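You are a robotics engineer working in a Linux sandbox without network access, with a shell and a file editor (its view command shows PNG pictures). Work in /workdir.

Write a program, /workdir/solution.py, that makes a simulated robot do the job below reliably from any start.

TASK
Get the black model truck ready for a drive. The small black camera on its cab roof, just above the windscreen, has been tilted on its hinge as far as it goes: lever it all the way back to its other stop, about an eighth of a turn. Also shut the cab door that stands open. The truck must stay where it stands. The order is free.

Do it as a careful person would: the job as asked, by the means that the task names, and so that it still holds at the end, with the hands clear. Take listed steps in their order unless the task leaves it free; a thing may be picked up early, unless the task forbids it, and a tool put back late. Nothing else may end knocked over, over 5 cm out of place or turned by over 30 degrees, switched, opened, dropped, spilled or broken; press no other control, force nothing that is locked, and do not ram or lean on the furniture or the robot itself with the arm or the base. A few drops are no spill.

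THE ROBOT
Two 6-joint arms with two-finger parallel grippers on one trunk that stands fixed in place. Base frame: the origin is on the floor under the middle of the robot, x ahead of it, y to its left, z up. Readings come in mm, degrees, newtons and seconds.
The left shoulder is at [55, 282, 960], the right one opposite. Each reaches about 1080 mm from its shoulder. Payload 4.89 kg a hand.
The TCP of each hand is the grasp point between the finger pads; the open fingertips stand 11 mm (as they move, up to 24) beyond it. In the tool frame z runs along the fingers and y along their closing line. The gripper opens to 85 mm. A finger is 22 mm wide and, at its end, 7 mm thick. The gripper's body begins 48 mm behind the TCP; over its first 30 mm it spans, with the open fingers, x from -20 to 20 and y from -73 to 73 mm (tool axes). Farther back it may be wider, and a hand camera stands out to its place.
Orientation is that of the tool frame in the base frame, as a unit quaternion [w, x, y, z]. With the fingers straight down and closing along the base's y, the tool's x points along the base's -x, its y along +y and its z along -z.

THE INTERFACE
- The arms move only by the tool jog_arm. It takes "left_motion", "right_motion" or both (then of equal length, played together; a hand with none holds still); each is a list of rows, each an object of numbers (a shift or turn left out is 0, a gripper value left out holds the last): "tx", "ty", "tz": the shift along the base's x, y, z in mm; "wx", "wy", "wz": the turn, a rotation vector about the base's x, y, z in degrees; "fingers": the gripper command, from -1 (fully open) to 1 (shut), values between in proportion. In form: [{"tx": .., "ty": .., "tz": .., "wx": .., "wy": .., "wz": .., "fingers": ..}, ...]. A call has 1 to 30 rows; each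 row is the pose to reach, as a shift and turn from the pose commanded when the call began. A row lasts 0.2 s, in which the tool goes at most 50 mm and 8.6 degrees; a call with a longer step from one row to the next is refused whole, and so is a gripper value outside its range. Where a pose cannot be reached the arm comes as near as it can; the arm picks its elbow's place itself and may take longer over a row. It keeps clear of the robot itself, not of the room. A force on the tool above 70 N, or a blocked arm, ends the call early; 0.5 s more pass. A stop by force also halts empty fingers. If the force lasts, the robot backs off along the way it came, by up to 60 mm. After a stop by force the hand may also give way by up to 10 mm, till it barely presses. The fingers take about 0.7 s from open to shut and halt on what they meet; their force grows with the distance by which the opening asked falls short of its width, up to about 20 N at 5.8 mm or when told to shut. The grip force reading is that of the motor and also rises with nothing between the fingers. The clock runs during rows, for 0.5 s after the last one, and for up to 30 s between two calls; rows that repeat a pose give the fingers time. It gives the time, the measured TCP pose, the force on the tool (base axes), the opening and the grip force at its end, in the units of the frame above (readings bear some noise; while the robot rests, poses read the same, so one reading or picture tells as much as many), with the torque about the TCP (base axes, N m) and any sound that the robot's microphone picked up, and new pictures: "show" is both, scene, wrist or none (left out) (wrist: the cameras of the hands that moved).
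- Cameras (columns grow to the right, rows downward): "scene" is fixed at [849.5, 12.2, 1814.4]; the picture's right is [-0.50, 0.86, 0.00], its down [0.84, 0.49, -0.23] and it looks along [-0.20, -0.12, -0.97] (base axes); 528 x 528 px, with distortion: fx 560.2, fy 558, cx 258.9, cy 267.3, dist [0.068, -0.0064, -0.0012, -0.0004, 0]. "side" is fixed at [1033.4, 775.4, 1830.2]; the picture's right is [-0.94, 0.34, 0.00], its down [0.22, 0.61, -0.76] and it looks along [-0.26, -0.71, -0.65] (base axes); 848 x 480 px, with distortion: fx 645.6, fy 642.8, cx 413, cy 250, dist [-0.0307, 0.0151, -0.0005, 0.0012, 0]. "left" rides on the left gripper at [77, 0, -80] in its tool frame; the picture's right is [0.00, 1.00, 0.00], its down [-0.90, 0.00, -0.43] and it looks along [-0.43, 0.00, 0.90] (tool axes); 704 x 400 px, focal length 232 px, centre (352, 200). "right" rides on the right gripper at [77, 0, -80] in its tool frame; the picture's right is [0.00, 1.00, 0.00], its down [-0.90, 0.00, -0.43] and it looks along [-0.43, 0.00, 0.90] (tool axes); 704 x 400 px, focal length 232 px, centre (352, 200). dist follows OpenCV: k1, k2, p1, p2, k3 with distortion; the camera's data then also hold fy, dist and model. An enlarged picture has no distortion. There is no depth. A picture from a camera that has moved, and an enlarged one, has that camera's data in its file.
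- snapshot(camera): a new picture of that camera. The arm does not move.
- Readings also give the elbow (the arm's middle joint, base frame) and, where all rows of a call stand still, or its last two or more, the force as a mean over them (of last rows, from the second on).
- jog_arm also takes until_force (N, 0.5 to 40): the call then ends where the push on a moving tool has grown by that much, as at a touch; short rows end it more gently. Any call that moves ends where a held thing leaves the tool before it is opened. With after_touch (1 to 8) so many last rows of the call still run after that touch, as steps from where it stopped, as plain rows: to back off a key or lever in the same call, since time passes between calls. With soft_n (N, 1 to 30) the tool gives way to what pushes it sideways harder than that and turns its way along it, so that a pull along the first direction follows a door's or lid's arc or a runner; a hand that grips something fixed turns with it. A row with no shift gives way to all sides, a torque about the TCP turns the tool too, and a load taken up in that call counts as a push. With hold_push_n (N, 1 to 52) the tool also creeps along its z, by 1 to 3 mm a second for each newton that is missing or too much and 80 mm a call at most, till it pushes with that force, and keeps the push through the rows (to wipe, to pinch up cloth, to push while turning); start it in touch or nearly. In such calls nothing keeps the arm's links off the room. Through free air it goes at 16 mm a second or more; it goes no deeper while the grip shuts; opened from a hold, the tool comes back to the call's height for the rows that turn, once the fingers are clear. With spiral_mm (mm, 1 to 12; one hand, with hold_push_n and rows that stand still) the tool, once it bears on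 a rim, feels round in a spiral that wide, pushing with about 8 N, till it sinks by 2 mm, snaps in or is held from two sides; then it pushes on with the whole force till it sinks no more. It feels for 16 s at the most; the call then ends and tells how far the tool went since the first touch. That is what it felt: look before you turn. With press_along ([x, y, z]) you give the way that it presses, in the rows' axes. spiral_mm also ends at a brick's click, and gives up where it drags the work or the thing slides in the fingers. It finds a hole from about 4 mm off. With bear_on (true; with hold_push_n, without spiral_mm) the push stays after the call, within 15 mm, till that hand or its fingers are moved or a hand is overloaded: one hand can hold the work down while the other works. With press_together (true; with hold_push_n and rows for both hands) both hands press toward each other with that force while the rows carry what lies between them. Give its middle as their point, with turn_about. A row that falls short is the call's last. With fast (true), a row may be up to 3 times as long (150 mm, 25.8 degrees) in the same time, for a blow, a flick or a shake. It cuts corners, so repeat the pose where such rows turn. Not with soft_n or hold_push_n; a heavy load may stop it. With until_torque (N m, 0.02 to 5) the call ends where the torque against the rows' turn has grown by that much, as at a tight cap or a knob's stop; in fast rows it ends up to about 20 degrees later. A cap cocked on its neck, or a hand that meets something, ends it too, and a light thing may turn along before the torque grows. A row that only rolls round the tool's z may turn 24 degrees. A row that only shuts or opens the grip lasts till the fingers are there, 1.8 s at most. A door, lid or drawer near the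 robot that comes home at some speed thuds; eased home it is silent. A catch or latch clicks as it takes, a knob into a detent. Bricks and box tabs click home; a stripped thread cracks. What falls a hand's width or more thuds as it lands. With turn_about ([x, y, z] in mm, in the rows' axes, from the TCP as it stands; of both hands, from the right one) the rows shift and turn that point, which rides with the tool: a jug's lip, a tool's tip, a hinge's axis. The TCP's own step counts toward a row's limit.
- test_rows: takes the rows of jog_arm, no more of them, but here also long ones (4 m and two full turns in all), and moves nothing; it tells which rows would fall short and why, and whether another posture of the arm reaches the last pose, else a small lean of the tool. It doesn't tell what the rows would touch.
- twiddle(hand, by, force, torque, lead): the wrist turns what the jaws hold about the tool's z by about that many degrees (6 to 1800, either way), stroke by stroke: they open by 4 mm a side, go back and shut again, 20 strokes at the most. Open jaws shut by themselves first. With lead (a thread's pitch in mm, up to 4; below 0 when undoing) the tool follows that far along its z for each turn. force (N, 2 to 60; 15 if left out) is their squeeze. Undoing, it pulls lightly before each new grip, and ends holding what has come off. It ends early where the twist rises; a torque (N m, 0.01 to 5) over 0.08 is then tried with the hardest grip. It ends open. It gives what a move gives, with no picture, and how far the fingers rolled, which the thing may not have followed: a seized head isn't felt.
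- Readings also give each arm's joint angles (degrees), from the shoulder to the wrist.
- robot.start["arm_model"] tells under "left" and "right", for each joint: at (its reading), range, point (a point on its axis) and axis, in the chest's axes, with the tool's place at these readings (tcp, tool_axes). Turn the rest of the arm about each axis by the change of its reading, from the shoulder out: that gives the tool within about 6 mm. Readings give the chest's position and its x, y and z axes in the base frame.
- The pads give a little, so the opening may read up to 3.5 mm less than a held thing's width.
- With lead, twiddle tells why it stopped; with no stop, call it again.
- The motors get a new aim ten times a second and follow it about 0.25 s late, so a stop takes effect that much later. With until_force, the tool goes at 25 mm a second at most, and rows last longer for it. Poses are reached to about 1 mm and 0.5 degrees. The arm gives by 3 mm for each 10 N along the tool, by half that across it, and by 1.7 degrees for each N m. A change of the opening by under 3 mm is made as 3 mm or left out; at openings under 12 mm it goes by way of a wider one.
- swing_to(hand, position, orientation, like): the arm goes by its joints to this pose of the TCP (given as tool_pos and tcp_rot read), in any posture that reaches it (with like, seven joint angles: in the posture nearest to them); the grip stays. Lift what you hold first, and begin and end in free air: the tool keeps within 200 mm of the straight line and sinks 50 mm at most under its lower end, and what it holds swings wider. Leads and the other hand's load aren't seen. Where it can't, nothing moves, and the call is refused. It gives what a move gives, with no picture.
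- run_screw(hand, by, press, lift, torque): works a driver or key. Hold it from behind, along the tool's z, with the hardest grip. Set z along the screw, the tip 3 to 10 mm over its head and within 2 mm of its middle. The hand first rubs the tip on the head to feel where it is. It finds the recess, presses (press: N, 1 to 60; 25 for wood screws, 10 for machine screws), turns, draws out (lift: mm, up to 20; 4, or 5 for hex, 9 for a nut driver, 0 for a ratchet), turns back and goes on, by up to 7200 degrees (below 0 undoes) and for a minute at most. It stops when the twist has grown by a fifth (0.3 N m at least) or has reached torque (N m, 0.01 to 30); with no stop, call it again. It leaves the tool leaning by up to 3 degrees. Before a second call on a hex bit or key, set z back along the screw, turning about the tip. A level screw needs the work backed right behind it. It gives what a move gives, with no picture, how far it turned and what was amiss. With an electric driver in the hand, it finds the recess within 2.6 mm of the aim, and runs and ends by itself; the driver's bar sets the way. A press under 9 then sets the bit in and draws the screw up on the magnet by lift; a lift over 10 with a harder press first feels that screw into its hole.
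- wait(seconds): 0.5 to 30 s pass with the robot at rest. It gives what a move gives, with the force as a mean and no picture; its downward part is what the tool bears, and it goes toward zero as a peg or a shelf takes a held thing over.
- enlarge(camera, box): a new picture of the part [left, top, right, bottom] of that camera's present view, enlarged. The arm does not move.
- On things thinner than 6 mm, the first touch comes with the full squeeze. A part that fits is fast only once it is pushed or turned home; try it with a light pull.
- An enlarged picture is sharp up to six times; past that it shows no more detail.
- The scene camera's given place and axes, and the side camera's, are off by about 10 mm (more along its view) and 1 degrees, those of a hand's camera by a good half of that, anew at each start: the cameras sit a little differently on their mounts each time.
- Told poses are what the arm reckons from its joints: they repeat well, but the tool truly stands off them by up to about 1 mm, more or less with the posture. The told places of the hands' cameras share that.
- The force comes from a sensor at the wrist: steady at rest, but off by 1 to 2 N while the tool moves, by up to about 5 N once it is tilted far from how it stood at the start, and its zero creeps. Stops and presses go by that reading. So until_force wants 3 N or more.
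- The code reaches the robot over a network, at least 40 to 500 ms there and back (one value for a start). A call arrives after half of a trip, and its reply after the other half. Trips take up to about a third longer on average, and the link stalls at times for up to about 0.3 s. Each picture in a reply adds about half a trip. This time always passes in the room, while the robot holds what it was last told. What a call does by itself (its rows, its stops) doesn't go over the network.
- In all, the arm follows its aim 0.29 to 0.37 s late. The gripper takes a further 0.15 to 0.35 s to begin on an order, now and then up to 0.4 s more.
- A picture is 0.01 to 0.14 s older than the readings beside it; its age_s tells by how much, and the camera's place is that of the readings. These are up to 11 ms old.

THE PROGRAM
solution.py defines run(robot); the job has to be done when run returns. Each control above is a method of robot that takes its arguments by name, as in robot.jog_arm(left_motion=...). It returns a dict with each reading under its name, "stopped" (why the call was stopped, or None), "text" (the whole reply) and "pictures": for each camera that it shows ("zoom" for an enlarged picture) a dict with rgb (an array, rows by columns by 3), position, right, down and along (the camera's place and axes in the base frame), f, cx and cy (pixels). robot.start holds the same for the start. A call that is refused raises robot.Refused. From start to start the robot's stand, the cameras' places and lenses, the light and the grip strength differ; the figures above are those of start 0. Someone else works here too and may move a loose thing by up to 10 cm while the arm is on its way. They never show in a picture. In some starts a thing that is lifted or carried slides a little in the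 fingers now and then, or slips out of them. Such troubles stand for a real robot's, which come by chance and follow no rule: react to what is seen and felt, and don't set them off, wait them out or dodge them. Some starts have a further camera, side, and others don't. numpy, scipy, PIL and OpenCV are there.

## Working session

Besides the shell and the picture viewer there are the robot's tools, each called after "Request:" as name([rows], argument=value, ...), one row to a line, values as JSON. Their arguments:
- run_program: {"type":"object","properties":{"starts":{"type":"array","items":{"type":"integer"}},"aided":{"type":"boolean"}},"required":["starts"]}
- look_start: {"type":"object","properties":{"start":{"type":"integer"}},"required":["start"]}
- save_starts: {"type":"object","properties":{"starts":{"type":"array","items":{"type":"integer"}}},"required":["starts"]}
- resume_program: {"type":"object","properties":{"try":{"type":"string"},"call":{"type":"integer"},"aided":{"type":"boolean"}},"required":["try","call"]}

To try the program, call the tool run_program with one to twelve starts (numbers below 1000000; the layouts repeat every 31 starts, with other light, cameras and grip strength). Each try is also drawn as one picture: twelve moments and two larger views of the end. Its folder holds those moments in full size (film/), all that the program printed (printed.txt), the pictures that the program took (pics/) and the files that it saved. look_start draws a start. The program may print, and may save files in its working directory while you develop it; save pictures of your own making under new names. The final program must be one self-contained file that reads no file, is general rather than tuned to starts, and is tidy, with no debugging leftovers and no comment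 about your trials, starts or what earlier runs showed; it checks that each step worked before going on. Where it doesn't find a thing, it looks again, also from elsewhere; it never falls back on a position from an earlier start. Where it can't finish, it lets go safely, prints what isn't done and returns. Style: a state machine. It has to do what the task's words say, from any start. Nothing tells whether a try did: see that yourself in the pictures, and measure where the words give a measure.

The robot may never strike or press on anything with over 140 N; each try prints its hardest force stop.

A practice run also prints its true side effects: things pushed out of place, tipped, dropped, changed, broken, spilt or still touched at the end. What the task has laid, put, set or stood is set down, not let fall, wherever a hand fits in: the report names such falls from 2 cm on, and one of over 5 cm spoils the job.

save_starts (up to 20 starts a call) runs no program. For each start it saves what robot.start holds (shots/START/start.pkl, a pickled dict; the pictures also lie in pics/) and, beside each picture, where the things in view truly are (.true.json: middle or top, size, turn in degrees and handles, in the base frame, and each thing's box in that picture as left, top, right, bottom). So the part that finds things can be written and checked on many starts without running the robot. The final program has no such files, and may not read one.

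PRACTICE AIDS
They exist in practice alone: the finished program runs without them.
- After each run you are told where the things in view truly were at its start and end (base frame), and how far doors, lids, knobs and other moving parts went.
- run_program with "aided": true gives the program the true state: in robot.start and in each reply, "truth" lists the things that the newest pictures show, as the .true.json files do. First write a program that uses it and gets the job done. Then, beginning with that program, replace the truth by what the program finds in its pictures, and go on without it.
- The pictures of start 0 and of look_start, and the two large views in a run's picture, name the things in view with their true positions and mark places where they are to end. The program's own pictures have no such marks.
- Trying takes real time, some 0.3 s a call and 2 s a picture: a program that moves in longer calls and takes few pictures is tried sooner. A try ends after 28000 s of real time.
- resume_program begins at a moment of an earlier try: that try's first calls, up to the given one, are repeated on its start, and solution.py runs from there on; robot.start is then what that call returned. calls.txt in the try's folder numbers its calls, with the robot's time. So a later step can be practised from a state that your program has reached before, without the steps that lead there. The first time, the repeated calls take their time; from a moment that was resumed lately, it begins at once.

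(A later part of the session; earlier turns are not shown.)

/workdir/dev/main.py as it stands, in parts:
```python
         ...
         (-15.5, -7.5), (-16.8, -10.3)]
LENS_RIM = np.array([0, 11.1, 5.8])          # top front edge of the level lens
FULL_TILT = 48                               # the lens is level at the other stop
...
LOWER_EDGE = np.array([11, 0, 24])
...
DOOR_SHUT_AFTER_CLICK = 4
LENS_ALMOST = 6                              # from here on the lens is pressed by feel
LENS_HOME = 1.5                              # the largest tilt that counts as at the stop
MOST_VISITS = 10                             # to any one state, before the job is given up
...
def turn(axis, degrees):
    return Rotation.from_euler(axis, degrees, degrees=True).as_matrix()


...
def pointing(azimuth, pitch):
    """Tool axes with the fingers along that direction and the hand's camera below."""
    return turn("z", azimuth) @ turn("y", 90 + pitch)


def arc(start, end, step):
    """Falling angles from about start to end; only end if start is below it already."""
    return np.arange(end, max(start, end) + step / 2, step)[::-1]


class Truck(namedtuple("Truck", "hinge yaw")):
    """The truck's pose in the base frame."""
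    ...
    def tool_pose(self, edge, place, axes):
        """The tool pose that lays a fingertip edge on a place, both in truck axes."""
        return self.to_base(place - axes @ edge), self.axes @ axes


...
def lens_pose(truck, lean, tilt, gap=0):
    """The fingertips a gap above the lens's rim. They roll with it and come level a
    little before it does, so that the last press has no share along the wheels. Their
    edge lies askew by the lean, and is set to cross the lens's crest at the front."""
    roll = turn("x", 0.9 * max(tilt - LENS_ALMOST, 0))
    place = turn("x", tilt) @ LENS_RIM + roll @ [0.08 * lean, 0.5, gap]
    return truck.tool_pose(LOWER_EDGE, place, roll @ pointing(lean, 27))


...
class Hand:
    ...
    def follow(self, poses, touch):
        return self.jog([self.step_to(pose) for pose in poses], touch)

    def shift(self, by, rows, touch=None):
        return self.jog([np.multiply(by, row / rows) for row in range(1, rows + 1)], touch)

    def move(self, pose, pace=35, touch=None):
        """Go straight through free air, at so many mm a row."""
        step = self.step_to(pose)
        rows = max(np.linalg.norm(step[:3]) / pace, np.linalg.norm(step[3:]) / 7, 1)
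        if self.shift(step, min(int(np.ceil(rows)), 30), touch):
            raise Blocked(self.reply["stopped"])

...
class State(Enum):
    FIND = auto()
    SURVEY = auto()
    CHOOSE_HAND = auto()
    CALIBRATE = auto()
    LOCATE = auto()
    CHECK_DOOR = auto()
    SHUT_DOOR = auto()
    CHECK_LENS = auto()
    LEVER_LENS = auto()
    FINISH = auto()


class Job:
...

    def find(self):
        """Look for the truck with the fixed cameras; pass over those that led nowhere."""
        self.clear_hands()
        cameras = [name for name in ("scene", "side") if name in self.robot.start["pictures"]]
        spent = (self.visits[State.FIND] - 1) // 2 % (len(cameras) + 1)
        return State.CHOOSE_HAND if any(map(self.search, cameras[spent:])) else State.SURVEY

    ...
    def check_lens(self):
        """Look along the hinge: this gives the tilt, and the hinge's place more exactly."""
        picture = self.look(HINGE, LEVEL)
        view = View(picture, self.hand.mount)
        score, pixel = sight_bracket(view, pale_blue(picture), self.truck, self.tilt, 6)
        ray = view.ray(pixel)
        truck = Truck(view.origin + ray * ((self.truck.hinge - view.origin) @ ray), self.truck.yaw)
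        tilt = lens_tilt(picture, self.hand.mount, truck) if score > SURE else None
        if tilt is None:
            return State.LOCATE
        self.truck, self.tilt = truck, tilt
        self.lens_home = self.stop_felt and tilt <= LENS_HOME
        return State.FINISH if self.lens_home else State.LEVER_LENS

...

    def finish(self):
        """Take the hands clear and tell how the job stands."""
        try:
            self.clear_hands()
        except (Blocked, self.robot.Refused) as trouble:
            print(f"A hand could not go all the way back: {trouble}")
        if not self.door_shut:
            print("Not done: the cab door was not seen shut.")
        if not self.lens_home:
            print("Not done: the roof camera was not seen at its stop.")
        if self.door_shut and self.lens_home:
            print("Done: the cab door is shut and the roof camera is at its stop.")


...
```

```bash
cd /workdir && for r in runs/005_start0 runs/006_start0 runs/007_start0 runs/008_start2 runs/010_start3 runs/011_start3 runs/014_start13; do echo == $r; head -c 2500 $r/printed.txt; done
```

```text
== runs/005_start0
every row is in reach
 p [ 875.9  -29.1 1055.4] err [-0.5  0.2 -0.5] rot 0.2 F [-1.3 -0.4  2.3] J [30.9, 56.4, 0.0, 48.1, 152.7, 133.7, -96.7] w 0.0
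 p [935.7 -29.2 986.2] err [-0.7  0.1  0.3] rot 0.2 F [-1.  -0.2  2.3] J [28.8, 69.8, 0.0, 32.0, 151.3, 132.2, -98.6] w 0.0
 p [936.4 -18.7 970. ] err [0.  0.3 0. ] rot 0.2 F [-0.9 -1.4  2.1] J [28.1, 69.4, 0.0, 35.4, 154.9, 131.6, -99.3] w 0.0
4 [-0.1  1.2  0. ] 48.0
2 [-0.2  0.7 -0.5] 48.0
1 [ 0.   0.5 -0.4] 48.0
0 [-0.2  1.  -0.2] 48.0
44 [ 0.   0.8 -0.4] (48.0, [951.0, -9.0, 935.0], [[951.0, -4.0, 942.0]]) [-0.5  0.6 -0.3] None
40 [ 0.2  1.1 -0.6] (48.0, [951.0, -9.0, 935.0], [[951.0, -4.0, 942.0]]) [-0.2  0.1  0.1] None
36 [-0.1  0.7  0. ] (47.5, [951.0, -9.0, 935.0], [[951.0, -4.0, 942.0]]) [ 0.1 -0.1  0.1] None
32 [0.5 0.3 0.3] (45.7, [951.0, -9.0, 935.0], [[951.0, -4.0, 942.0]]) [-0.5  0.   0.1] None
28 [0.1 0.8 0.4] (43.5, [951.0, -9.0, 935.0], [[951.0, -3.0, 942.0]]) [-0.2  0.2  0.5] None
24 [0.6 1.2 0.8] (37.8, [951.0, -9.0, 935.0], [[951.0, -3.0, 941.0]]) [-0.9 -0.2 -0. ] None
20 [0.3 1.3 1.1] (33.5, [951.0, -9.0, 935.0], [[951.0, -2.0, 940.0]]) [-0.5 -0.2  0.2] None
16 [0.6 0.6 0.5] (24.8, [951.0, -9.0, 935.0], [[951.0, -2.0, 939.0]]) [-0.8  0.3 -0.2] None
12 [ 0.3  0.7 -0.1] (24.8, [951.0, -9.0, 935.0], [[951.0, -2.0, 939.0]]) [-0.1  0.3  0.6] None
8 [0.5 1.1 0.7] (21.7, [951.0, -9.0, 935.0], [[951.0, -1.0, 939.0]]) [ 0.2 -0.2  0.2] None
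4 [0.4 1.4 0.7] (10.1, [951.0, -9.0, 935.0], [[951.0, -1.0, 937.0]]) [-0.7  0.6 -0.4] None
0 [1.1 0.2 0.7] (9.7, [951.0, -9.0, 935.0], [[951.0, -1.0, 937.0]]) [-0.4  0.5  0.5] None
-4 [0.4 0.8 0.9] (4.5, [951.0, -9.0, 935.0], [[951.0, -1.0, 936.0]]) [-0.9 -0.3  0.1] None
-8 [1.2 0.3 0.7] (3.2, [951.0, -9.0, 935.0], [[951.0, -1.0, 936.0]]) [-0.3 -0.3  0.6] None
-12 [1.1 0.7 2. ] (-0.0, [951.0, -10.0, 935.0], [[951.0, -1.0, 936.0]]) [-0.5  0.1  0.3] None
-16 [2.3 0.7 1.5] (-0.0, [951.0, -10.0, 935.0], [[951.0, -1.0, 936.0]]) [-0.6  0.5  0.3] None
-20 [2.4 1.5 2.7] (-0.0, [951.0, -11.0, 935.0], [[951.0, -2.0, 936.0]]) [-0.8  0.1  0.6] None
-24 [2.3 0.8 2.3] (-0.0, [951.0, -11.0, 935.0], [[951.0, -2.0, 936.0]]) [-0.4  0.1  0.9] None
-28 [2.5 0.9 2.3] (-0.0, [951.0, -12.0, 935.0], [[951.0, -3.0, 936.0]]) [-0.4  0.2  0.5] None
t: 41.0
left_tool_pos: [936.0, 18.0, 947.4]
left_tcp_rot: [0.534, 0.464, 0.703, 0.072]
left_contact_force: [1.6, -0.5, 4.4]
left_moment: [0.13, 0.29, 0.05]
left_grip_width: 0.0
left_grip_force: 16.1
left_joint angles: [13.9, 59.1, 0.0, 65.0, 188.== runs/006_start0
every row is in reach
 p [801.7  32.2 852.5] err [ 0.1 -0.1  0. ] rot 0.2 F [ 1.2 -0.5  2. ] J [14.5, 53.6, 0.0, 92.4, 205.3, 76.5, -7.8] w 0.0
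8 [-0.9  0.5  0.2] [(50.0, [888.0, 32.0, 850.0]), (0.0, [1015.0, 32.0, 850.0])]
4 [-0.3  0.1  0.1] [(50.0, [888.0, 32.0, 850.0]), (0.0, [1015.0, 32.0, 850.0])]
2 [0.4 0.4 0. ] [(50.0, [888.0, 32.0, 850.0]), (0.0, [1015.0, 32.0, 850.0])]
0 [-0.6  0.7  0.1] [(50.0, [888.0, 32.0, 850.0]), (0.0, [1015.0, 32.0, 850.0])]
45 [-0.5  0.1 -0.1] [(45.8, [888.0, 32.0, 850.0]), (0.0, [1015.0, 32.0, 850.0])] [-0.6  0.8 -0.6] []
40 [-0.9  0.3 -0.1] [(41.0, [888.0, 32.0, 850.0]), (0.0, [1015.0, 32.0, 850.0])] [-0.6  0.6  0.1] []
35 [-0.8  0.7 -0.1] [(35.5, [888.0, 32.0, 850.0]), (0.0, [1015.0, 32.0, 850.0])] [-0.1 -0.2 -0.4] []
30 [-0.9  0.1  0.1] [(30.8, [888.0, 32.0, 850.0]), (0.0, [1015.0, 32.0, 850.0])] [-0.1  0.2 -0.1] []
25 [-1.   0.2  0.2] [(26.1, [888.0, 32.0, 850.0]), (0.0, [1015.0, 32.0, 850.0])] [-0.7 -0.2  0.4] []
20 [-1.2  0.1 -0.3] [(21.2, [888.0, 32.0, 850.0]), (0.0, [1015.0, 32.0, 850.0])] [-0.5  0.9 -0.2] []
15 [-1.5  0.1  0.3] [(15.8, [888.0, 32.0, 850.0]), (0.0, [1015.0, 32.0, 850.0])] [ 0.1 -0.3  0. ] []
10 [-1.9  0.3  0.2] [(11.5, [888.0, 32.0, 850.0]), (0.0, [1015.0, 32.0, 850.0])] [-0.7  0.1 -0.4] []
8 [-1.4  0.3  0.1] [(9.7, [888.0, 32.0, 850.0]), (0.0, [1015.0, 32.0, 850.0])] [-0.8  0.2 -0.1] []
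7 [-1.4  0.6  0.1] [(8.4, [888.0, 32.0, 850.0]), (0.0, [1015.0, 32.0, 850.0])] [-0.6  0.3 -0.1] []
6 [-1.2 -0.1  0.4] [(7.0, [888.0, 32.0, 850.0]), (0.0, [1015.0, 32.0, 850.0])] [ 0.1  0.3 -0.2] []
5 [-1.9  0.6  0.4] [(5.7, [888.0, 32.0, 850.0]), (0.0, [1015.0, 32.0, 850.0])] [0.2 0.  0.1] []
4 [-1.6  0.5  0. ] [(5.7, [888.0, 32.0, 850.0]), (0.0, [1015.0, 32.0, 850.0])] [-0.7  0.5 -0.2] []
3 [-1.8  0.4  0.3] [(4.5, [888.0, 32.0, 850.0]), (0.0, [1015.0, 32.0, 850.0])] [-0.7  0.2 -0.3] []
2 [-2.3  0.2  0.3] [(0.0, [888.0, 32.0, 850.0]), (0.0, [1015.0, 32.0, 850.0])] [-0.2 -0.1 -0.3] ['heard: click']
1 [-1.8 -0.3  0.5] [(0.0, [888.0, 32.0, 850.0]), (0.0, [1015.0, 32.0, 850.0])] [ 0.2  0.5 -0.1] []
0 [-1.9  0.3 -0.4] [(0.0, [888.0, 32.0, 850.0]), (0.0, [1015.0, 32.0, 850.0])] [0.3 0.3 0. ] []
-1 [-2.   0.4 -0.6] [(0.0, [888.0, 32.0, 850.0]), (0.0, [1015.0, 32.0, 850.0])] [-0.7  0.2  0. ] []
-2 [-3.6  0.7 -0.2] [(-0.0, [888.0, 31.0, 850.0]), (0.0, [1015.0, 31.0, 850.0])] [-0.7  0.   0. ] []
-3 [-8.4  0.8 -0.3] [(-0.0, [888.0, 31.0, 850.0]), (0.0, [1015.0, 31.0, 850.0])] [-1.5 -0.   0. ] []
-4 [-8.9  0.8 -0.1] [(-0.0, [8== runs/007_start0
far p [ 847.7    9.2 1136.9] err [-0.2  0.3  0.6] rot 0.5 F [-0.8  0.   2.1] J [21.3, 36.6, 0.0, 65.6, 151.3, 98.8, 7.5] w 85.3
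door0 p [ 804.9  -22.1 1034.9] err [-0.7  0.2  0.2] rot 0.3 F [-0.3 -0.1  1.5] J [24.7, 38.5, 0.0, 75.1, 157.9, 100.5, 10.7] w 0.0
v0a p [ 936.4   41.4 1054.9] err [-1.  -0.1 -0.2] rot 0.3 F [-0.7 -1.1  1.7] J [16.7, 49.6, 0.0, 60.6, 167.7, 95.6, 3.7] w 0.0
v0b p [ 936.   -84.6 1062.4] err [-0.6  0.2  0.1] rot 0.3 F [-0.1 -0.6  2.6] J [25.4, 60.2, 0.0, 39.0, 156.0, 103.1, 8.5] w 0.0
v0c p [ 916.3  -28.  1021.3] err [-0.8 -0.2 -0. ] rot 0.2 F [ 0.5 -0.5  2.5] J [22.4, 54.7, 0.0, 59.0, 175.2, 100.8, 5.9] w 0.0
door0b p [ 815.4   -7.6 1057.2] err [-0.4  0.1  0.1] rot 0.4 F [0.1 0.2 1.2] J [23.3, 37.4, 0.0, 73.6, 155.7, 99.4, 9.4] w 0.0
door p [804.2  28.3 852.6] err [-0.7 -0.1  0.1] rot 0.2 F [ 0.4 -0.3  2.4] J [14.7, 53.9, 0.0, 91.5, 204.5, 76.6, -7.8] w 0.0
None
 p [852.1 -22.  852.5] err [-0.8  0.1  0. ] rot 0.3 F [-0.1 -0.6  2.3] J [25.3, 61.7, 0.0, 72.3, 192.3, 107.4, 10.8] w 0.0
6.5 [-1.2  0.1 -0.1] []
5.0 [-1.2 -0.4 -0.1] []
3.5 [-1.1 -0.1 -0.2] []
2.0 [-0.5 -0.3 -0.5] ['heard: click']
{'heard': 'click'}
door1 p [ 805.6  -22.7 1034.6] err [ 0.  -0.4 -0.1] rot 0.4 F [-0.2 -0.9  1.4] J [24.7, 38.6, 0.0, 74.8, 157.6, 100.4, 10.9] w 0.0
hover p [936.  -25.1 975.3] err [-0.4 -0.   0.6] rot 0.1 F [-0.6 -0.3  2.2] J [26.7, 65.9, 0.0, 43.9, 167.3, 122.5, -24.0] w 0.0
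48 [-1.  -0.4  0.5] (48.0, [951.0, -9.0, 935.0]) [ 0.  -0.1 -0.2]
36 [-0.2 -0.6  0.4] (39.0, [951.0, -9.0, 935.0]) [ 0.1 -0.2 -0. ]
24 [ 0.3 -0.8 -0.6] (28.1, [951.0, -9.0, 935.0]) [-0.3 -0.5  0.7]
12 [ 0.6 -0.1 -0.4] (15.1, [951.0, -9.0, 935.0]) [-0.2 -0.3  0.2]
6 [ 0.7 -0.7  0.4] (8.7, [951.0, -9.0, 935.0]) [-0.3 -0.7 -0.3]
3 [ 0.9 -0.3 -0.1] (6.4, [951.0, -9.0, 935.0]) [-0.4 -0.4 -0.1]
0 [0.8 0.3 0.2] (4.8, [951.0, -9.0, 935.0]) [ 0.1  0.1 -0.1]
dn 0 [0.1 0.7 0.5] (0.0, [951.0, -9.0, 935.0]) [ 0.1 -0.  -0.3]
dn 1 [0.8 0.3 0.1] (0.0, [951.0, -9.0, 935.0]) [ 0.1 -0.3  0.4]
dn 2 [1.1 0.2 2.2] (-0.0, [951.0, -9.0, 935.0]) [ 0.  -0.3  1. ]
dn 3 [ 2.  -0.7  4. ] (-0.0, [951.0, -9.0, 935.0]) [-0.2  0.1  1.7]
dn 4 [ 1.4 -0.5  4.2] (-0.0, [951.0, -9.0, 935.0]) [-0.2 -0.   2.5]
v1a p [ 936.9   42.  1054.6] err [-0.5  0.5 -0.5] rot 0.3 F [ 0.4 -0.4  2.1] J [16.7, 49.7, 0.0, 60.6, 167.8, 95.6, 3.6] w 0.0
v1b p [ 936.1  -84.8 1061.8] err [-0.5 -0.  -0.5] rot 0.3 F [ 0.2 -0.8  2.2] J [25.4, 60.2, 0.0, 39.1, 156.1, 103.0, 8.5] w 0.0
v1c p [ 916.1  -28.1 1021.8] err [-1.  -0.3  0.5] r== runs/008_start2
every row is in reach
 p [835.5  43.1 955.3] err [ 0.6 -0.3  2.8] rot 0.8 F [-0.2 -1.5 -1.2] J [34.2, 60.2, 0.0, 53.1, 151.1, 140.7, 44.9] w 0.0
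t: 17.8
left_tool_pos: [575.0, 208.2, 1089.1]
left_tcp_rot: [0.0, 0.0, 1.0, 0.0]
left_contact_force: [0.2, 0.2, 0.0]
left_moment: [-0.04, 0.02, 0.0]
left_grip_width: 85.1
left_grip_force: 0.0
left_joint angles: [8.4, 7.0, 0.0, 90.5, 97.5, 90.0, 8.4]
left_elbow: [110.0, 406.0, 1382.0]
right_tool_pos: [835.5, 43.1, 955.3]
right_tcp_rot: [0.483, 0.218, 0.839, -0.127]
right_contact_force: [-0.2, -1.5, -1.2]
right_moment: [0.04, -0.13, 0.17]
right_grip_width: 0.0
right_grip_force: 26.0
right_joint angles: [34.2, 60.2, 0.0, 53.1, 151.1, 140.7, 44.9]
right_elbow: [361.0, -207.1, 1171.0]
right joints allow a turn about the tool's z of: [130.0, -220.0]
chest position: [0.2, -0.1, 959.9]
chest axes: [[1.0, 0.0001, 0.0], [-0.0001, 1.0, 0.0], [0.0, 0.0, 1.0]]
['stopped', 'text', 't', 'left_tool_pos', 'left_tcp_rot', 'left_contact_force', 'left_moment', 'left_grip_width', 'left_grip_force', 'left_joint angles', 'left_elbow', 'right_tool_pos', 'right_tcp_rot', 'right_contact_force', 'right_moment', 'right_grip_width', 'right_grip_force', 'right_joint angles', 'right_elbow', "right joints allow a turn about the tool's z of", 'chest position', 'chest axes', 'truth', 'pictures']
every row is in reach
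door p [855.4  27.8 854.9] err [ 0.5 -0.6  2.4] rot 1.0 F [-0.4 -1.3 -1.1] J [32.6, 69.1, 0.0, 51.4, 159.7, 139.7, 42.8] w 0.0
t: 19.2
left_tool_pos: [575.0, 208.1, 1089.2]
left_tcp_rot: [0.0, 0.0, 1.0, 0.0]
left_contact_force: [0.7, -0.1, 0.1]
left_moment: [0.01, 0.09, -0.01]
left_grip_width: 85.1
left_grip_force: 0.1
left_joint angles: [8.4, 7.0, 0.0, 90.5, 97.5, 90.0, 8.4]
left_elbow: [110.0, 406.0, 1382.0]
right_tool_po
{'stopped': None, 'text': 'every row is in reach', 'every row is in reach': '', 'truth': [{'name': 'truck camera', 'centre': [1001.0, -8.0, 938.0], 'handles': [[1001.0, -4.0, 942.0]], 'moves': 'turns', 'axis': [1.0, 0.0, 0.0], 'pivot': [1001.0, -9.0, 935.0], 'now': 48.0, 'shut_open': [0.0, 48.0]}, {'name': 'cab door', 'centre': [909.0, 4.0, 862.0], 'handles': [[889.0, -10.0, 867.0]], 'moves': 'turns', 'axis': [0.0, 0.0, -1.0], 'pivot': [938.0, 32.0, 850.0], 'now': 50.0, 'shut_open': [0.0, 65.0]}, {'name': 'front wheel', 'centre': [932.0, 72.0, 796.0], 'moves': 'turns', 'axis': [-1.0, 0.0, 0.0], 'pivot': [932.0, 72.0, 796.0], 'now': 0.0, 'shut_open': [0.0, 360.0]}, {'name': 'model truck', 'centre': [992.0, -61.0, 86== runs/010_start3
left [951.  -9. 935.] [936.3  10.2 960.2]
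0 [-0.2  0.2  0.1] 1.4 [951.0, -9.0, 935.0] [936.3  10.1 960.5]
1 [0.3 0.1 2.9] -0.0 [951.0, -9.0, 935.0] [936.5  10.9 959.8]
2 [0.5 0.  5.6] -0.0 [951.0, -9.0, 935.0] [936.4  11.  959.7]
3 [ 0.3  0.  -0.3] -0.0 [951.0, -14.0, 935.0] [936.2  10.2 954.6]
4 [ 0.1 -0.3  0. ] -0.0 [951.0, -14.0, 935.0] [936.6  11.1 956.3]
5 [-0.2  0.   0.4] -0.0 [951.0, -14.0, 935.0] [936.6  11.4 956.2]
6 [ 0.1  0.2 -0.2] -0.0 [951.0, -14.0, 935.0] [935.5  11.8 955.3]
7 [ 0.  -0.3 -0.1] -0.0 [951.0, -14.0, 935.0] [936.1  10.6 954.6]
0 [ 0.1  0.1 -0.3] -0.0 [951.0, -14.0, 935.0] [936.2  11.4 956.3]
1 [ 0.   0.1 -0.4] -0.0 [951.0, -14.0, 935.0] [936.3  11.2 958.6]
2 [ 0.2 -0.6 -0.1] -0.0 [951.0, -14.0, 935.0] [936.5  11.5 960.4]
3 [ 0.   0.  -0.2] -0.0 [951.0, -14.0, 935.0] [936.4  11.7 963.2]
4 [ 0.3 -0.1  0.1] -0.0 [951.0, -14.0, 935.0] [936.6  11.9 963.9]
== runs/011_start3
1 11 c [ 1.2 10.8  5.7] [0.5 0.  1.5] -0.0 [951.0, -10.0, 935.0] stopped in row 19 (left hand): the force on the tool changed
1 9 c [1.4 9.4 5.3] [ 0.5 -0.9  1. ] -0.0 [951.0, -10.0, 935.0] stopped in row 20 (left hand): the force on the tool changed
1 6 c [0.4 5.4 7.3] [ 0.7 -0.1  1.3] -0.0 [951.0, -10.0, 935.0] stopped in row 16 (left hand): the force on the tool changed
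1 3 c [1.3 3.3 7.3] [0.5 0.3 1.3] -0.0 [951.0, -10.0, 935.0] stopped in row 14 (left hand): the force on the tool changed
1 0 c [ 1.1 -0.2  7.4] [ 0.3 -0.9  1.3] -0.0 [951.0, -10.0, 935.0] stopped in row 15 (left hand): the force on the tool changed
1 -4 c [ 1.1 -3.5  7.2] [-0.2  0.9  1.4] 0.0 [951.0, -10.0, 935.0] stopped in row 15 (left hand): the force on the tool changed
-2 11 c [-2.3 10.6  5.1] [0.  0.5 0.9] -0.0 [951.0, -10.0, 935.0] stopped in row 21 (left hand): the force on the tool changed
-4 11 c [-3.6 11.3  3.9] [-0.4  0.9  0.6] 1.3 [951.0, -10.0, 935.0] stopped in row 21 (left hand): the force on the tool changed
3 11 c [ 2.6 10.5  5.2] [0.1 0.6 1.2] -0.0 [951.0, -10.0, 935.0] stopped in row 20 (left hand): the force on the tool changed
5 11 c [ 5.5 11.8  3.8] [0.5 0.6 3. ] -0.0 [951.0, -10.0, 935.0] 
1 13 c [ 1.5 12.8  5.4] [ 0.8 -0.2  1.5] -0.0 [951.0, -10.0, 935.0] stopped in row 21 (left hand): the force on the tool changed
1 15 c [ 0.8 14.8  5.2] [0.6 0.5 1.6] -0.0 [951.0, -10.0, 935.0] stopped in row 19 (left hand): the force on the tool changed
1 17 c [ 1.1 16.5  4.7] [0.5 0.1 0.4] -0.0 [951.0, -11.0, 935.0] stopped in row 21 (left hand): the force on the tool changed
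1 18 c [ 1.2 17.8  2.9] [-0.4 -0.4 -0.2] -0.0 [951.0, -11.0, 935.0] 
== runs/014_start13
find None None [0.85] (array([-18.8,  -7.7,   5.6]), 0.0) door None 50.0 tilt 48 48.0 
choose_hand None left [] (array([-18.8,  -7.7,   5.6]), 0.0) door None 50.0 tilt 48 48.0 
calibrate 10.1 left [] (array([-18.8,  -7.7,   5.6]), 0.0) door None 50.0 tilt 48 48.0 [ 2.8 -4.8 12.1  0.  -0.   0.3]
locate 15.5 left [0.9] (array([ 1.3, -0.1, -0.7]), 0.0) door None 50.0 tilt 48 48.0 [ 3.6 -5.2 12.3 -0.2 -0.4  0.6]
check_door 17.8 left [] (array([ 1.3, -0.1, -0.7]), 0.0) door 48.0 50.0 tilt 48 48.0 
       click [[-0.2, 0.8, 0.0]]
shut_door 36.0 left [] (array([ 1.3, -0.1, -0.7]), 0.0) door 48.0 0.0 tilt 48 48.0 
locate 42.6 left [0.89] (array([ 1.4, -0.1, -0.4]), -0.5) door 48.0 0.0 tilt 48 48.0 [ 3.6 -5.5 12.3 -0.3 -0.4  0.5]
check_door 45.6 left [] (array([ 1.4, -0.1, -0.4]), -0.5) door -3.0 0.0 tilt 48 48.0 
check_lens 48.9 left [] (array([ 1.4, -0.4, -0.6]), -0.5) door -3.0 0.0 tilt 48.5 48.0 
        y 41.0 48.0        y 41.0 48.0        y 41.0 2.1      stopped in row 8 (left hand): the force on the too None [[0.8, 0.1, 0.9]]
        y 41.0 -0.0        y 40.0 -0.0        y 40.0 -0.0lever_lens 63.5 left [] (array([ 1.4,  0.6, -0.6]), -0.5) door -3.0 0.0 tilt 48.5 -0.0 
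check_lens 65.7 left [] (array([ 1.4,  0.2, -0.4]), -0.5) door -3.0 0.0 tilt -0.5 -0.0 
Done: the cab door is shut and the roof camera is at its stop.
```

```bash
cd /workdir && cat > dev/exp3.py <<'EOF'

# ---- EXPERIMENT
class _P:
    def __init__(s,r):
        s.r=r; s.Refused=r.Refused
        a=r.wait(seconds=0.5); b=r.snapshot(camera='left'); c=r.snapshot(camera='right')
        s.start=dict(a,pictures={**b['pictures'],**c['pictures']})
    def __getattr__(s,n): return getattr(s.r,n)
def state(robot,name):
    T=robot.snapshot(camera=name).get('truth') or []
    c=[t for t in T if t['name']=='truck camera']; w=[t['now'] for t in T if t['name']=='front wheel']
    return c[0]['pivot'],c[0]['now'],(np.mean(w) if w else None)
def pose(truck,lean,tilt,gap,cx,cy,k=0.9):
    roll = turn("x", k * max(tilt - LENS_ALMOST, 0))
    place = turn("x", tilt) @ LENS_RIM + roll @ [cx, cy, gap]
    return truck.tool_pose(LOWER_EDGE, place, roll @ pointing(lean, 27))
def reset(hand,truck,tilt):
    def p(a,gap=0): return truck.tool_pose(LOWER_EDGE, turn('x',a)@np.array([1,-5.6,6.2])+[0,-2.5,gap],pointing(hand.lean,27))
    hand.move(p(0,22),pace=10); hand.move(p(tilt,3),pace=5)
    hand.follow([p(a) for a in np.arange(tilt,58,4)],touch=3)
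    hand.shift([0,-1,4],rows=2); hand.shift([0,0,22],rows=2)
def run(robot):
    p=_P(robot); hand=Hand(p,HAND); hand.lean=LEAN
    piv,tilt,w0=state(robot,HAND); y0=piv[1]; base=np.array(piv,float); y=y0
    def now():
        piv,tilt,w=state(robot,HAND)
        return (y0+(w-w0)*0.79 if w is not None and w0 is not None else piv[1]),tilt,piv
    for cx,cy,dz,step in TRIALS:
        truck=Truck(np.array([base[0],y,base[2]+dz]),0)
        above, axes = pose(truck, hand.lean, tilt, 14,cx,cy)
        hand.move((above + [0, 0, 12], axes), pace=10, touch=8)
        hand.move(pose(truck, hand.lean, tilt, 3,cx,cy), pace=3, touch=4)
        a=hand.follow([pose(truck, hand.lean, t,0,cx,cy) for t in arc(tilt, LENS_ALMOST, step)], touch=5)
        b=a or hand.shift([0, 0, -5.6], rows=14, touch=3)
        hand.shift([0, 0, 3], rows=6); hand.shift([0, 0, 20], rows=3)
        hand.shift([-60,0,10],rows=2)
        y1,t1,piv=now()
        print((cx,cy,dz,step),'from',tilt,'felt',int(a),int(b),'tilt',t1,'roll %.1f'%(y1-y),piv[1])
        reset(hand,Truck(np.array([base[0],y1,base[2]]),0),t1); hand.shift([-60,0,10],rows=2)
        y,tilt,piv=now()
EOF
cat > dev/cfg.py <<'EOF'
HAND='left'; LEAN=-10
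TRIALS=[(1,0.5,-0.3,2.5)]*2+[(1,-1.3,-0.3,2.5)]*2
EOF
cat dev/main.py dev/cfg.py dev/exp3.py > solution.py
```

```text
(no output)
```

Request:
resume_program(try="016_start7", call=36, aided=true)

```text
start 7: the program ran to its end; ended at 166 s after 64 calls; force stops 0; side effects: none; picture: runs/020_start7/film.png
truly, at the start (base frame, mm): truck camera middle [1001.0, 42.0, 938.0], turned to 48.0 degrees (shut 0.0, open 48.0); cab door middle [909.0, 54.0, 862.0], turned to 50.0 degrees (shut 0.0, open 65.0)
truly, at the end (base frame, mm): truck camera middle [1001.0, 44.0, 936.0], turned to 1.8 degrees (shut 0.0, open 48.0); cab door middle [941.0, 42.0, 862.0], turned to 0.0 degrees (shut 0.0, open 65.0); cooling fan middle [1000.0, -3.0, 946.0], turned to 0.0 degrees (shut 0.0, open 360.0); video aerial middle [1017.0, -2.0, 961.0], turned to 0.0 degrees (shut -50.0, open 50.0); video lead middle [999.0, -39.0, 935.0], turned to 0.3 degrees (shut -50.0, open 50.0); video loom middle [987.0, -51.0, 898.0], turned to -0.0 degrees (shut -25.0, open 25.0); model truck middle [992.0, -11.0, 867.0], turned -90.0 degrees; motor lead middle [947.0, -64.0, 863.0], turned to -0.0 degrees (shut 0.0, open 60.0); battery socket middle [971.0, -93.0, 869.0], turned to 0.0 degrees (shut -25.0, open 0.0); jumper wires middle [1053.0, -66.0, 894.0], turned to -0.3 degrees (shut -50.0, open 50.0); cab door middle [1061.0, 42.0, 862.0], turned to 0.0 degrees (shut 0.0, open 65.0); radio aerial middle [923.0, -127.0, 857.0], turned to 1.8 degrees (shut -45.0, open 3.0); front wheel middle [931.0, 122.0, 796.0], turned to 0.2 degrees (shut 0.0, open 360.0); receiver wires middle [1061.0, -103.0, 878.0], turned to -0.3 degrees (shut -30.0, open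 30.0); rear wheel middle [931.0, -82.0, 796.0], turned to 0.2 degrees (shut 0.0, open 360.0); looped wires middle [1080.0, -124.0, 894.0], turned to -0.6 degrees (shut -50.0, open 50.0)
truly, parts that move: truck camera turns from 0 (shut) to 48 (open) degrees: 48 at the start, 0 to 48 on the way, 1.8 at the end; cab door turns from 0 (shut) to 65 (open) degrees: 50 at the start, 50 to 50 on the way, 50 at the end; cab door turns from 0 (shut) to 65 (open) degrees: 0 at the start, 0 to 0 on the way, 0 at the end; cooling fan turns from 0 (shut) to 360 (open) degrees: -0 at the start, -0 to -0 on the way, 0 at the end; video aerial turns from -50 (shut) to 50 (open) degrees: 0 at the start, 0 to 0 on the way, 0 at the end; video lead turns from -50 (shut) to 50 (open) degrees: 0.1 at the start, 0.1 to 0.3 on the way, 0.3 at the end; video loom turns from -25 (shut) to 25 (open) degrees: -0 at the start, -0 to -0 on the way, -0 at the end; motor lead turns from 0 (shut) to 60 (open) degrees: -0 at the start, -0 to -0 on the way, -0 at the end
(1, 0.5, -0.3, 2.5) from 48.0 felt 0 1 tilt 0.0 roll -2.5 39.0
(1, 0.5, -0.3, 2.5) from 0.6 felt 0 1 tilt -0.0 roll 0.0 39.0
(1, -1.3, -0.3, 2.5) from 0.6 felt 0 1 tilt -0.0 roll 0.0 39.0
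(1, -1.3, -0.3, 2.5) from 0.5 felt 0 1 tilt -0.0 roll 0.0 40.0
```

```bash
cd /workdir && cat > dev/exp4.py <<'EOF'
def run(robot):
    p=_P(robot); hand=Hand(p,HAND); hand.lean=LEAN
    piv,tilt,w0=state(robot,HAND)
    truck=Truck(np.array(piv,float),0); cx,cy=1,-1.3
    above, axes = pose(truck, hand.lean, tilt, 14,cx,cy)
    hand.move((above + [0, 0, 12], axes), pace=10, touch=8)
    hand.move(pose(truck, hand.lean, tilt, 3,cx,cy), pace=3, touch=4)
    a=hand.follow([pose(truck, hand.lean, t,0,cx,cy) for t in arc(tilt, LENS_ALMOST, 2.5)], touch=5)
    b=a or hand.shift([0, 0, -5.6], rows=14, touch=3)
    hand.shift([0, 0, 3], rows=6); hand.shift([0, 0, 20], rows=3)
    piv,tilt,w=state(robot,HAND); print(piv,tilt,w,w0)
    truck=Truck(np.array(piv,float),0)
    for y in (8.5,7.5,6.5,-7,-8,-9,-10,-11,-12,-13):
        hand.move(truck.tool_pose(LOWER_EDGE,np.array([1,y,14.]),pointing(LEAN,27)),pace=10)
        s=hand.shift([0,0,-12],rows=24,touch=3); q,ax=hand.pose()
        e=q+ax@LOWER_EDGE-truck.hinge
        hand.shift([0,0,15],rows=3)
        piv,tilt,w=state(robot,HAND); print(y,s,np.round(e,1),piv,tilt,w)
        truck=Truck(np.array(piv,float),0)
        if tilt>15: break
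EOF
cat dev/main.py dev/cfg.py dev/exp3.py dev/exp4.py > solution.py
```

```text
(no output)
```

Request:
resume_program(try="016_start7", call=36, aided=true)

```text
start 7: the program ran to its end; ended at 158 s after 51 calls; force stops 0; side effects: none; picture: runs/021_start7/film.png
truly, at the start (base frame, mm): truck camera middle [1001.0, 42.0, 938.0], turned to 48.0 degrees (shut 0.0, open 48.0); cab door middle [909.0, 54.0, 862.0], turned to 50.0 degrees (shut 0.0, open 65.0)
truly, at the end (base frame, mm): truck camera middle [1001.0, 46.0, 936.0], turned to -0.0 degrees (shut 0.0, open 48.0); cab door middle [941.0, 44.0, 862.0], turned to 0.0 degrees (shut 0.0, open 65.0); cooling fan middle [1000.0, -1.0, 946.0], turned to 0.0 degrees (shut 0.0, open 360.0); video aerial middle [1017.0, 0.0, 961.0], turned to 0.0 degrees (shut -50.0, open 50.0); video lead middle [999.0, -37.0, 935.0], turned to 0.3 degrees (shut -50.0, open 50.0); video loom middle [987.0, -49.0, 898.0], turned to -0.0 degrees (shut -25.0, open 25.0); model truck middle [992.0, -9.0, 867.0], turned -90.0 degrees; cab door middle [1061.0, 44.0, 862.0], turned to 0.0 degrees (shut 0.0, open 65.0); jumper wires middle [1053.0, -64.0, 894.0], turned to -0.3 degrees (shut -50.0, open 50.0); motor lead middle [947.0, -62.0, 863.0], turned to -0.0 degrees (shut 0.0, open 60.0); battery socket middle [971.0, -91.0, 869.0], turned to 0.0 degrees (shut -25.0, open 0.0); receiver wires middle [1061.0, -101.0, 878.0], turned to -0.3 degrees (shut -30.0, open 30.0); looped wires middle [1080.0, -122.0, 894.0], turned to -0.6 degrees (shut -50.0, open 50.0); radio aerial middle [923.0, -125.0, 857.0], turned to 1.7 degrees (shut -45.0, open 3.0); front wheel middle [931.0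, 125.0, 796.0], turned to 3.8 degrees (shut 0.0, open 360.0); front wheel middle [1070.0, 125.0, 796.0], turned to 3.8 degrees (shut 0.0, open 360.0)
truly, parts that move: truck camera turns from 0 (shut) to 48 (open) degrees: 48 at the start, -0 to 48 on the way, -0 at the end; cab door turns from 0 (shut) to 65 (open) degrees: 50 at the start, 50 to 50 on the way, 50 at the end; cab door turns from 0 (shut) to 65 (open) degrees: 0 at the start, 0 to 0 on the way, 0 at the end; cooling fan turns from 0 (shut) to 360 (open) degrees: -0 at the start, -0 to -0 on the way, 0 at the end; video aerial turns from -50 (shut) to 50 (open) degrees: 0 at the start, 0 to 0 on the way, 0 at the end; video lead turns from -50 (shut) to 50 (open) degrees: 0.1 at the start, 0.1 to 0.3 on the way, 0.3 at the end; video loom turns from -25 (shut) to 25 (open) degrees: -0 at the start, -0 to -0 on the way, -0 at the end; motor lead turns from 0 (shut) to 60 (open) degrees: -0 at the start, -0 to -0 on the way, -0 at the end
[1001.0, 39.0, 935.0] -0.0 -2.1 0.0
8.5 True [2.  7.9 5.4] [1001.0, 39.0, 935.0] -0.0 -2.1
7.5 True [0.7 7.8 5.9] [1001.0, 40.0, 935.0] 3.6 -1.9
6.5 True [0.7 7.1 5.7] [1001.0, 39.0, 935.0] 4.6 -2.0
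-7 False [ 1.  -7.3  2.6] [1001.0, 41.0, 935.0] -0.0 0.8
-8 False [ 0.7 -7.9  2.3] [1001.0, 43.0, 935.0] -0.0 3.2
-9 False [ 0.5 -9.4  2.2] [1001.0, 43.0, 935.0] -0.0 3.8
-10 False [  1.7 -10.    1.7] [1001.0, 43.0, 935.0] -0.0 3.8
-11 False [  1.  -11.2   3.2] [1001.0, 43.0, 935.0] -0.0 3.8
-12 False [  0.7 -11.6   2.3] [1001.0, 43.0, 935.0] -0.0 3.8
-13 False [  1.  -13.6   3.1] [1001.0, 43.0, 935.0] -0.0 3.8
```

```bash
cd /workdir && cp dev/main.py dev/main_before_split.py && python3 - <<'EOF'
s=open('dev/main.py').read()
def rep(a,b):
    global s
    assert s.count(a)==1,a
    s=s.replace(a,b)
rep("LENS_RIM = np.array([0, 11.1, 5.8])          # top front edge of the level lens",
    "LENS_RIM = np.array([1, 11.1, 5.8])          # top front edge of the level lens")
rep('''LENS_ALMOST = 6                              # from here on the lens is pressed by feel
''','''LENS_LOW = 15                                # below this the lens is ready for the last press
LENS_ALMOST = 6                              # from here on it is pressed by feel
''')
rep('''    little before it does, so that the last press has no share along the wheels. Their
    edge lies askew by the lean, and is set to cross the lens's crest at the front."""
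''','''    little before it does, so that the last press has no share along the wheels."""
''')
rep("roll @ [0.08 * lean, 0.5, gap]","roll @ [0, -0.3, gap]")
rep('''    LEVER_LENS = auto()
''','''    LEVER_LENS = auto()
    PRESS_LENS = auto()
''')
rep('''    def find(self):
''','''    def lead_lens(self, end):
        """Lay the fingertips on the lens and lead it to that tilt; tell whether it resisted."""
        hand, truck = self.hand, self.truck
        above, axes = lens_pose(truck, hand.lean, self.tilt, gap=14)
        hand.move((above + [0, 0, 12], axes), pace=10, touch=8)
        hand.move(lens_pose(truck, hand.lean, self.tilt, gap=3), pace=3, touch=4)
        swing = [lens_pose(truck, hand.lean, tilt) for tilt in arc(self.tilt, end, 2.5)]
        return hand.follow(swing, touch=5)

    def leave_lens(self):
        self.hand.shift([0, 0, 3], rows=6)
        self.hand.shift([0, 0, 20], rows=3)

    def find(self):
''')
a=s.index("        return State.FINISH if self.lens_home else State.LEVER_LENS"); b=s.index("    def finish(self):")
s=s[:a]+'''        if self.lens_home:
            return State.FINISH
        return State.PRESS_LENS if tilt < LENS_LOW else State.LEVER_LENS

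    def lever_lens(self):
        """Swing the lens most of the way. That may roll the truck a little, so it is
        measured anew before the last press."""
        self.lead_lens(LENS_LOW - 5)
        self.leave_lens()
        return State.CHECK_LENS

    def press_lens(self):
        """Lead the lens on, then press it straight down till the stop is felt."""
        self.stop_felt = (self.lead_lens(LENS_ALMOST)
                          or self.hand.shift([0, 0, -5.6], rows=14, touch=3))
        self.leave_lens()
        return State.CHECK_LENS

'''+s[b:]
open('dev/main.py','w').write(s)
EOF
cat dev/main.py dev/dbg.py > solution.py; python3 -c "import ast;ast.parse(open('solution.py').read())"
```

```text
(no output)
```

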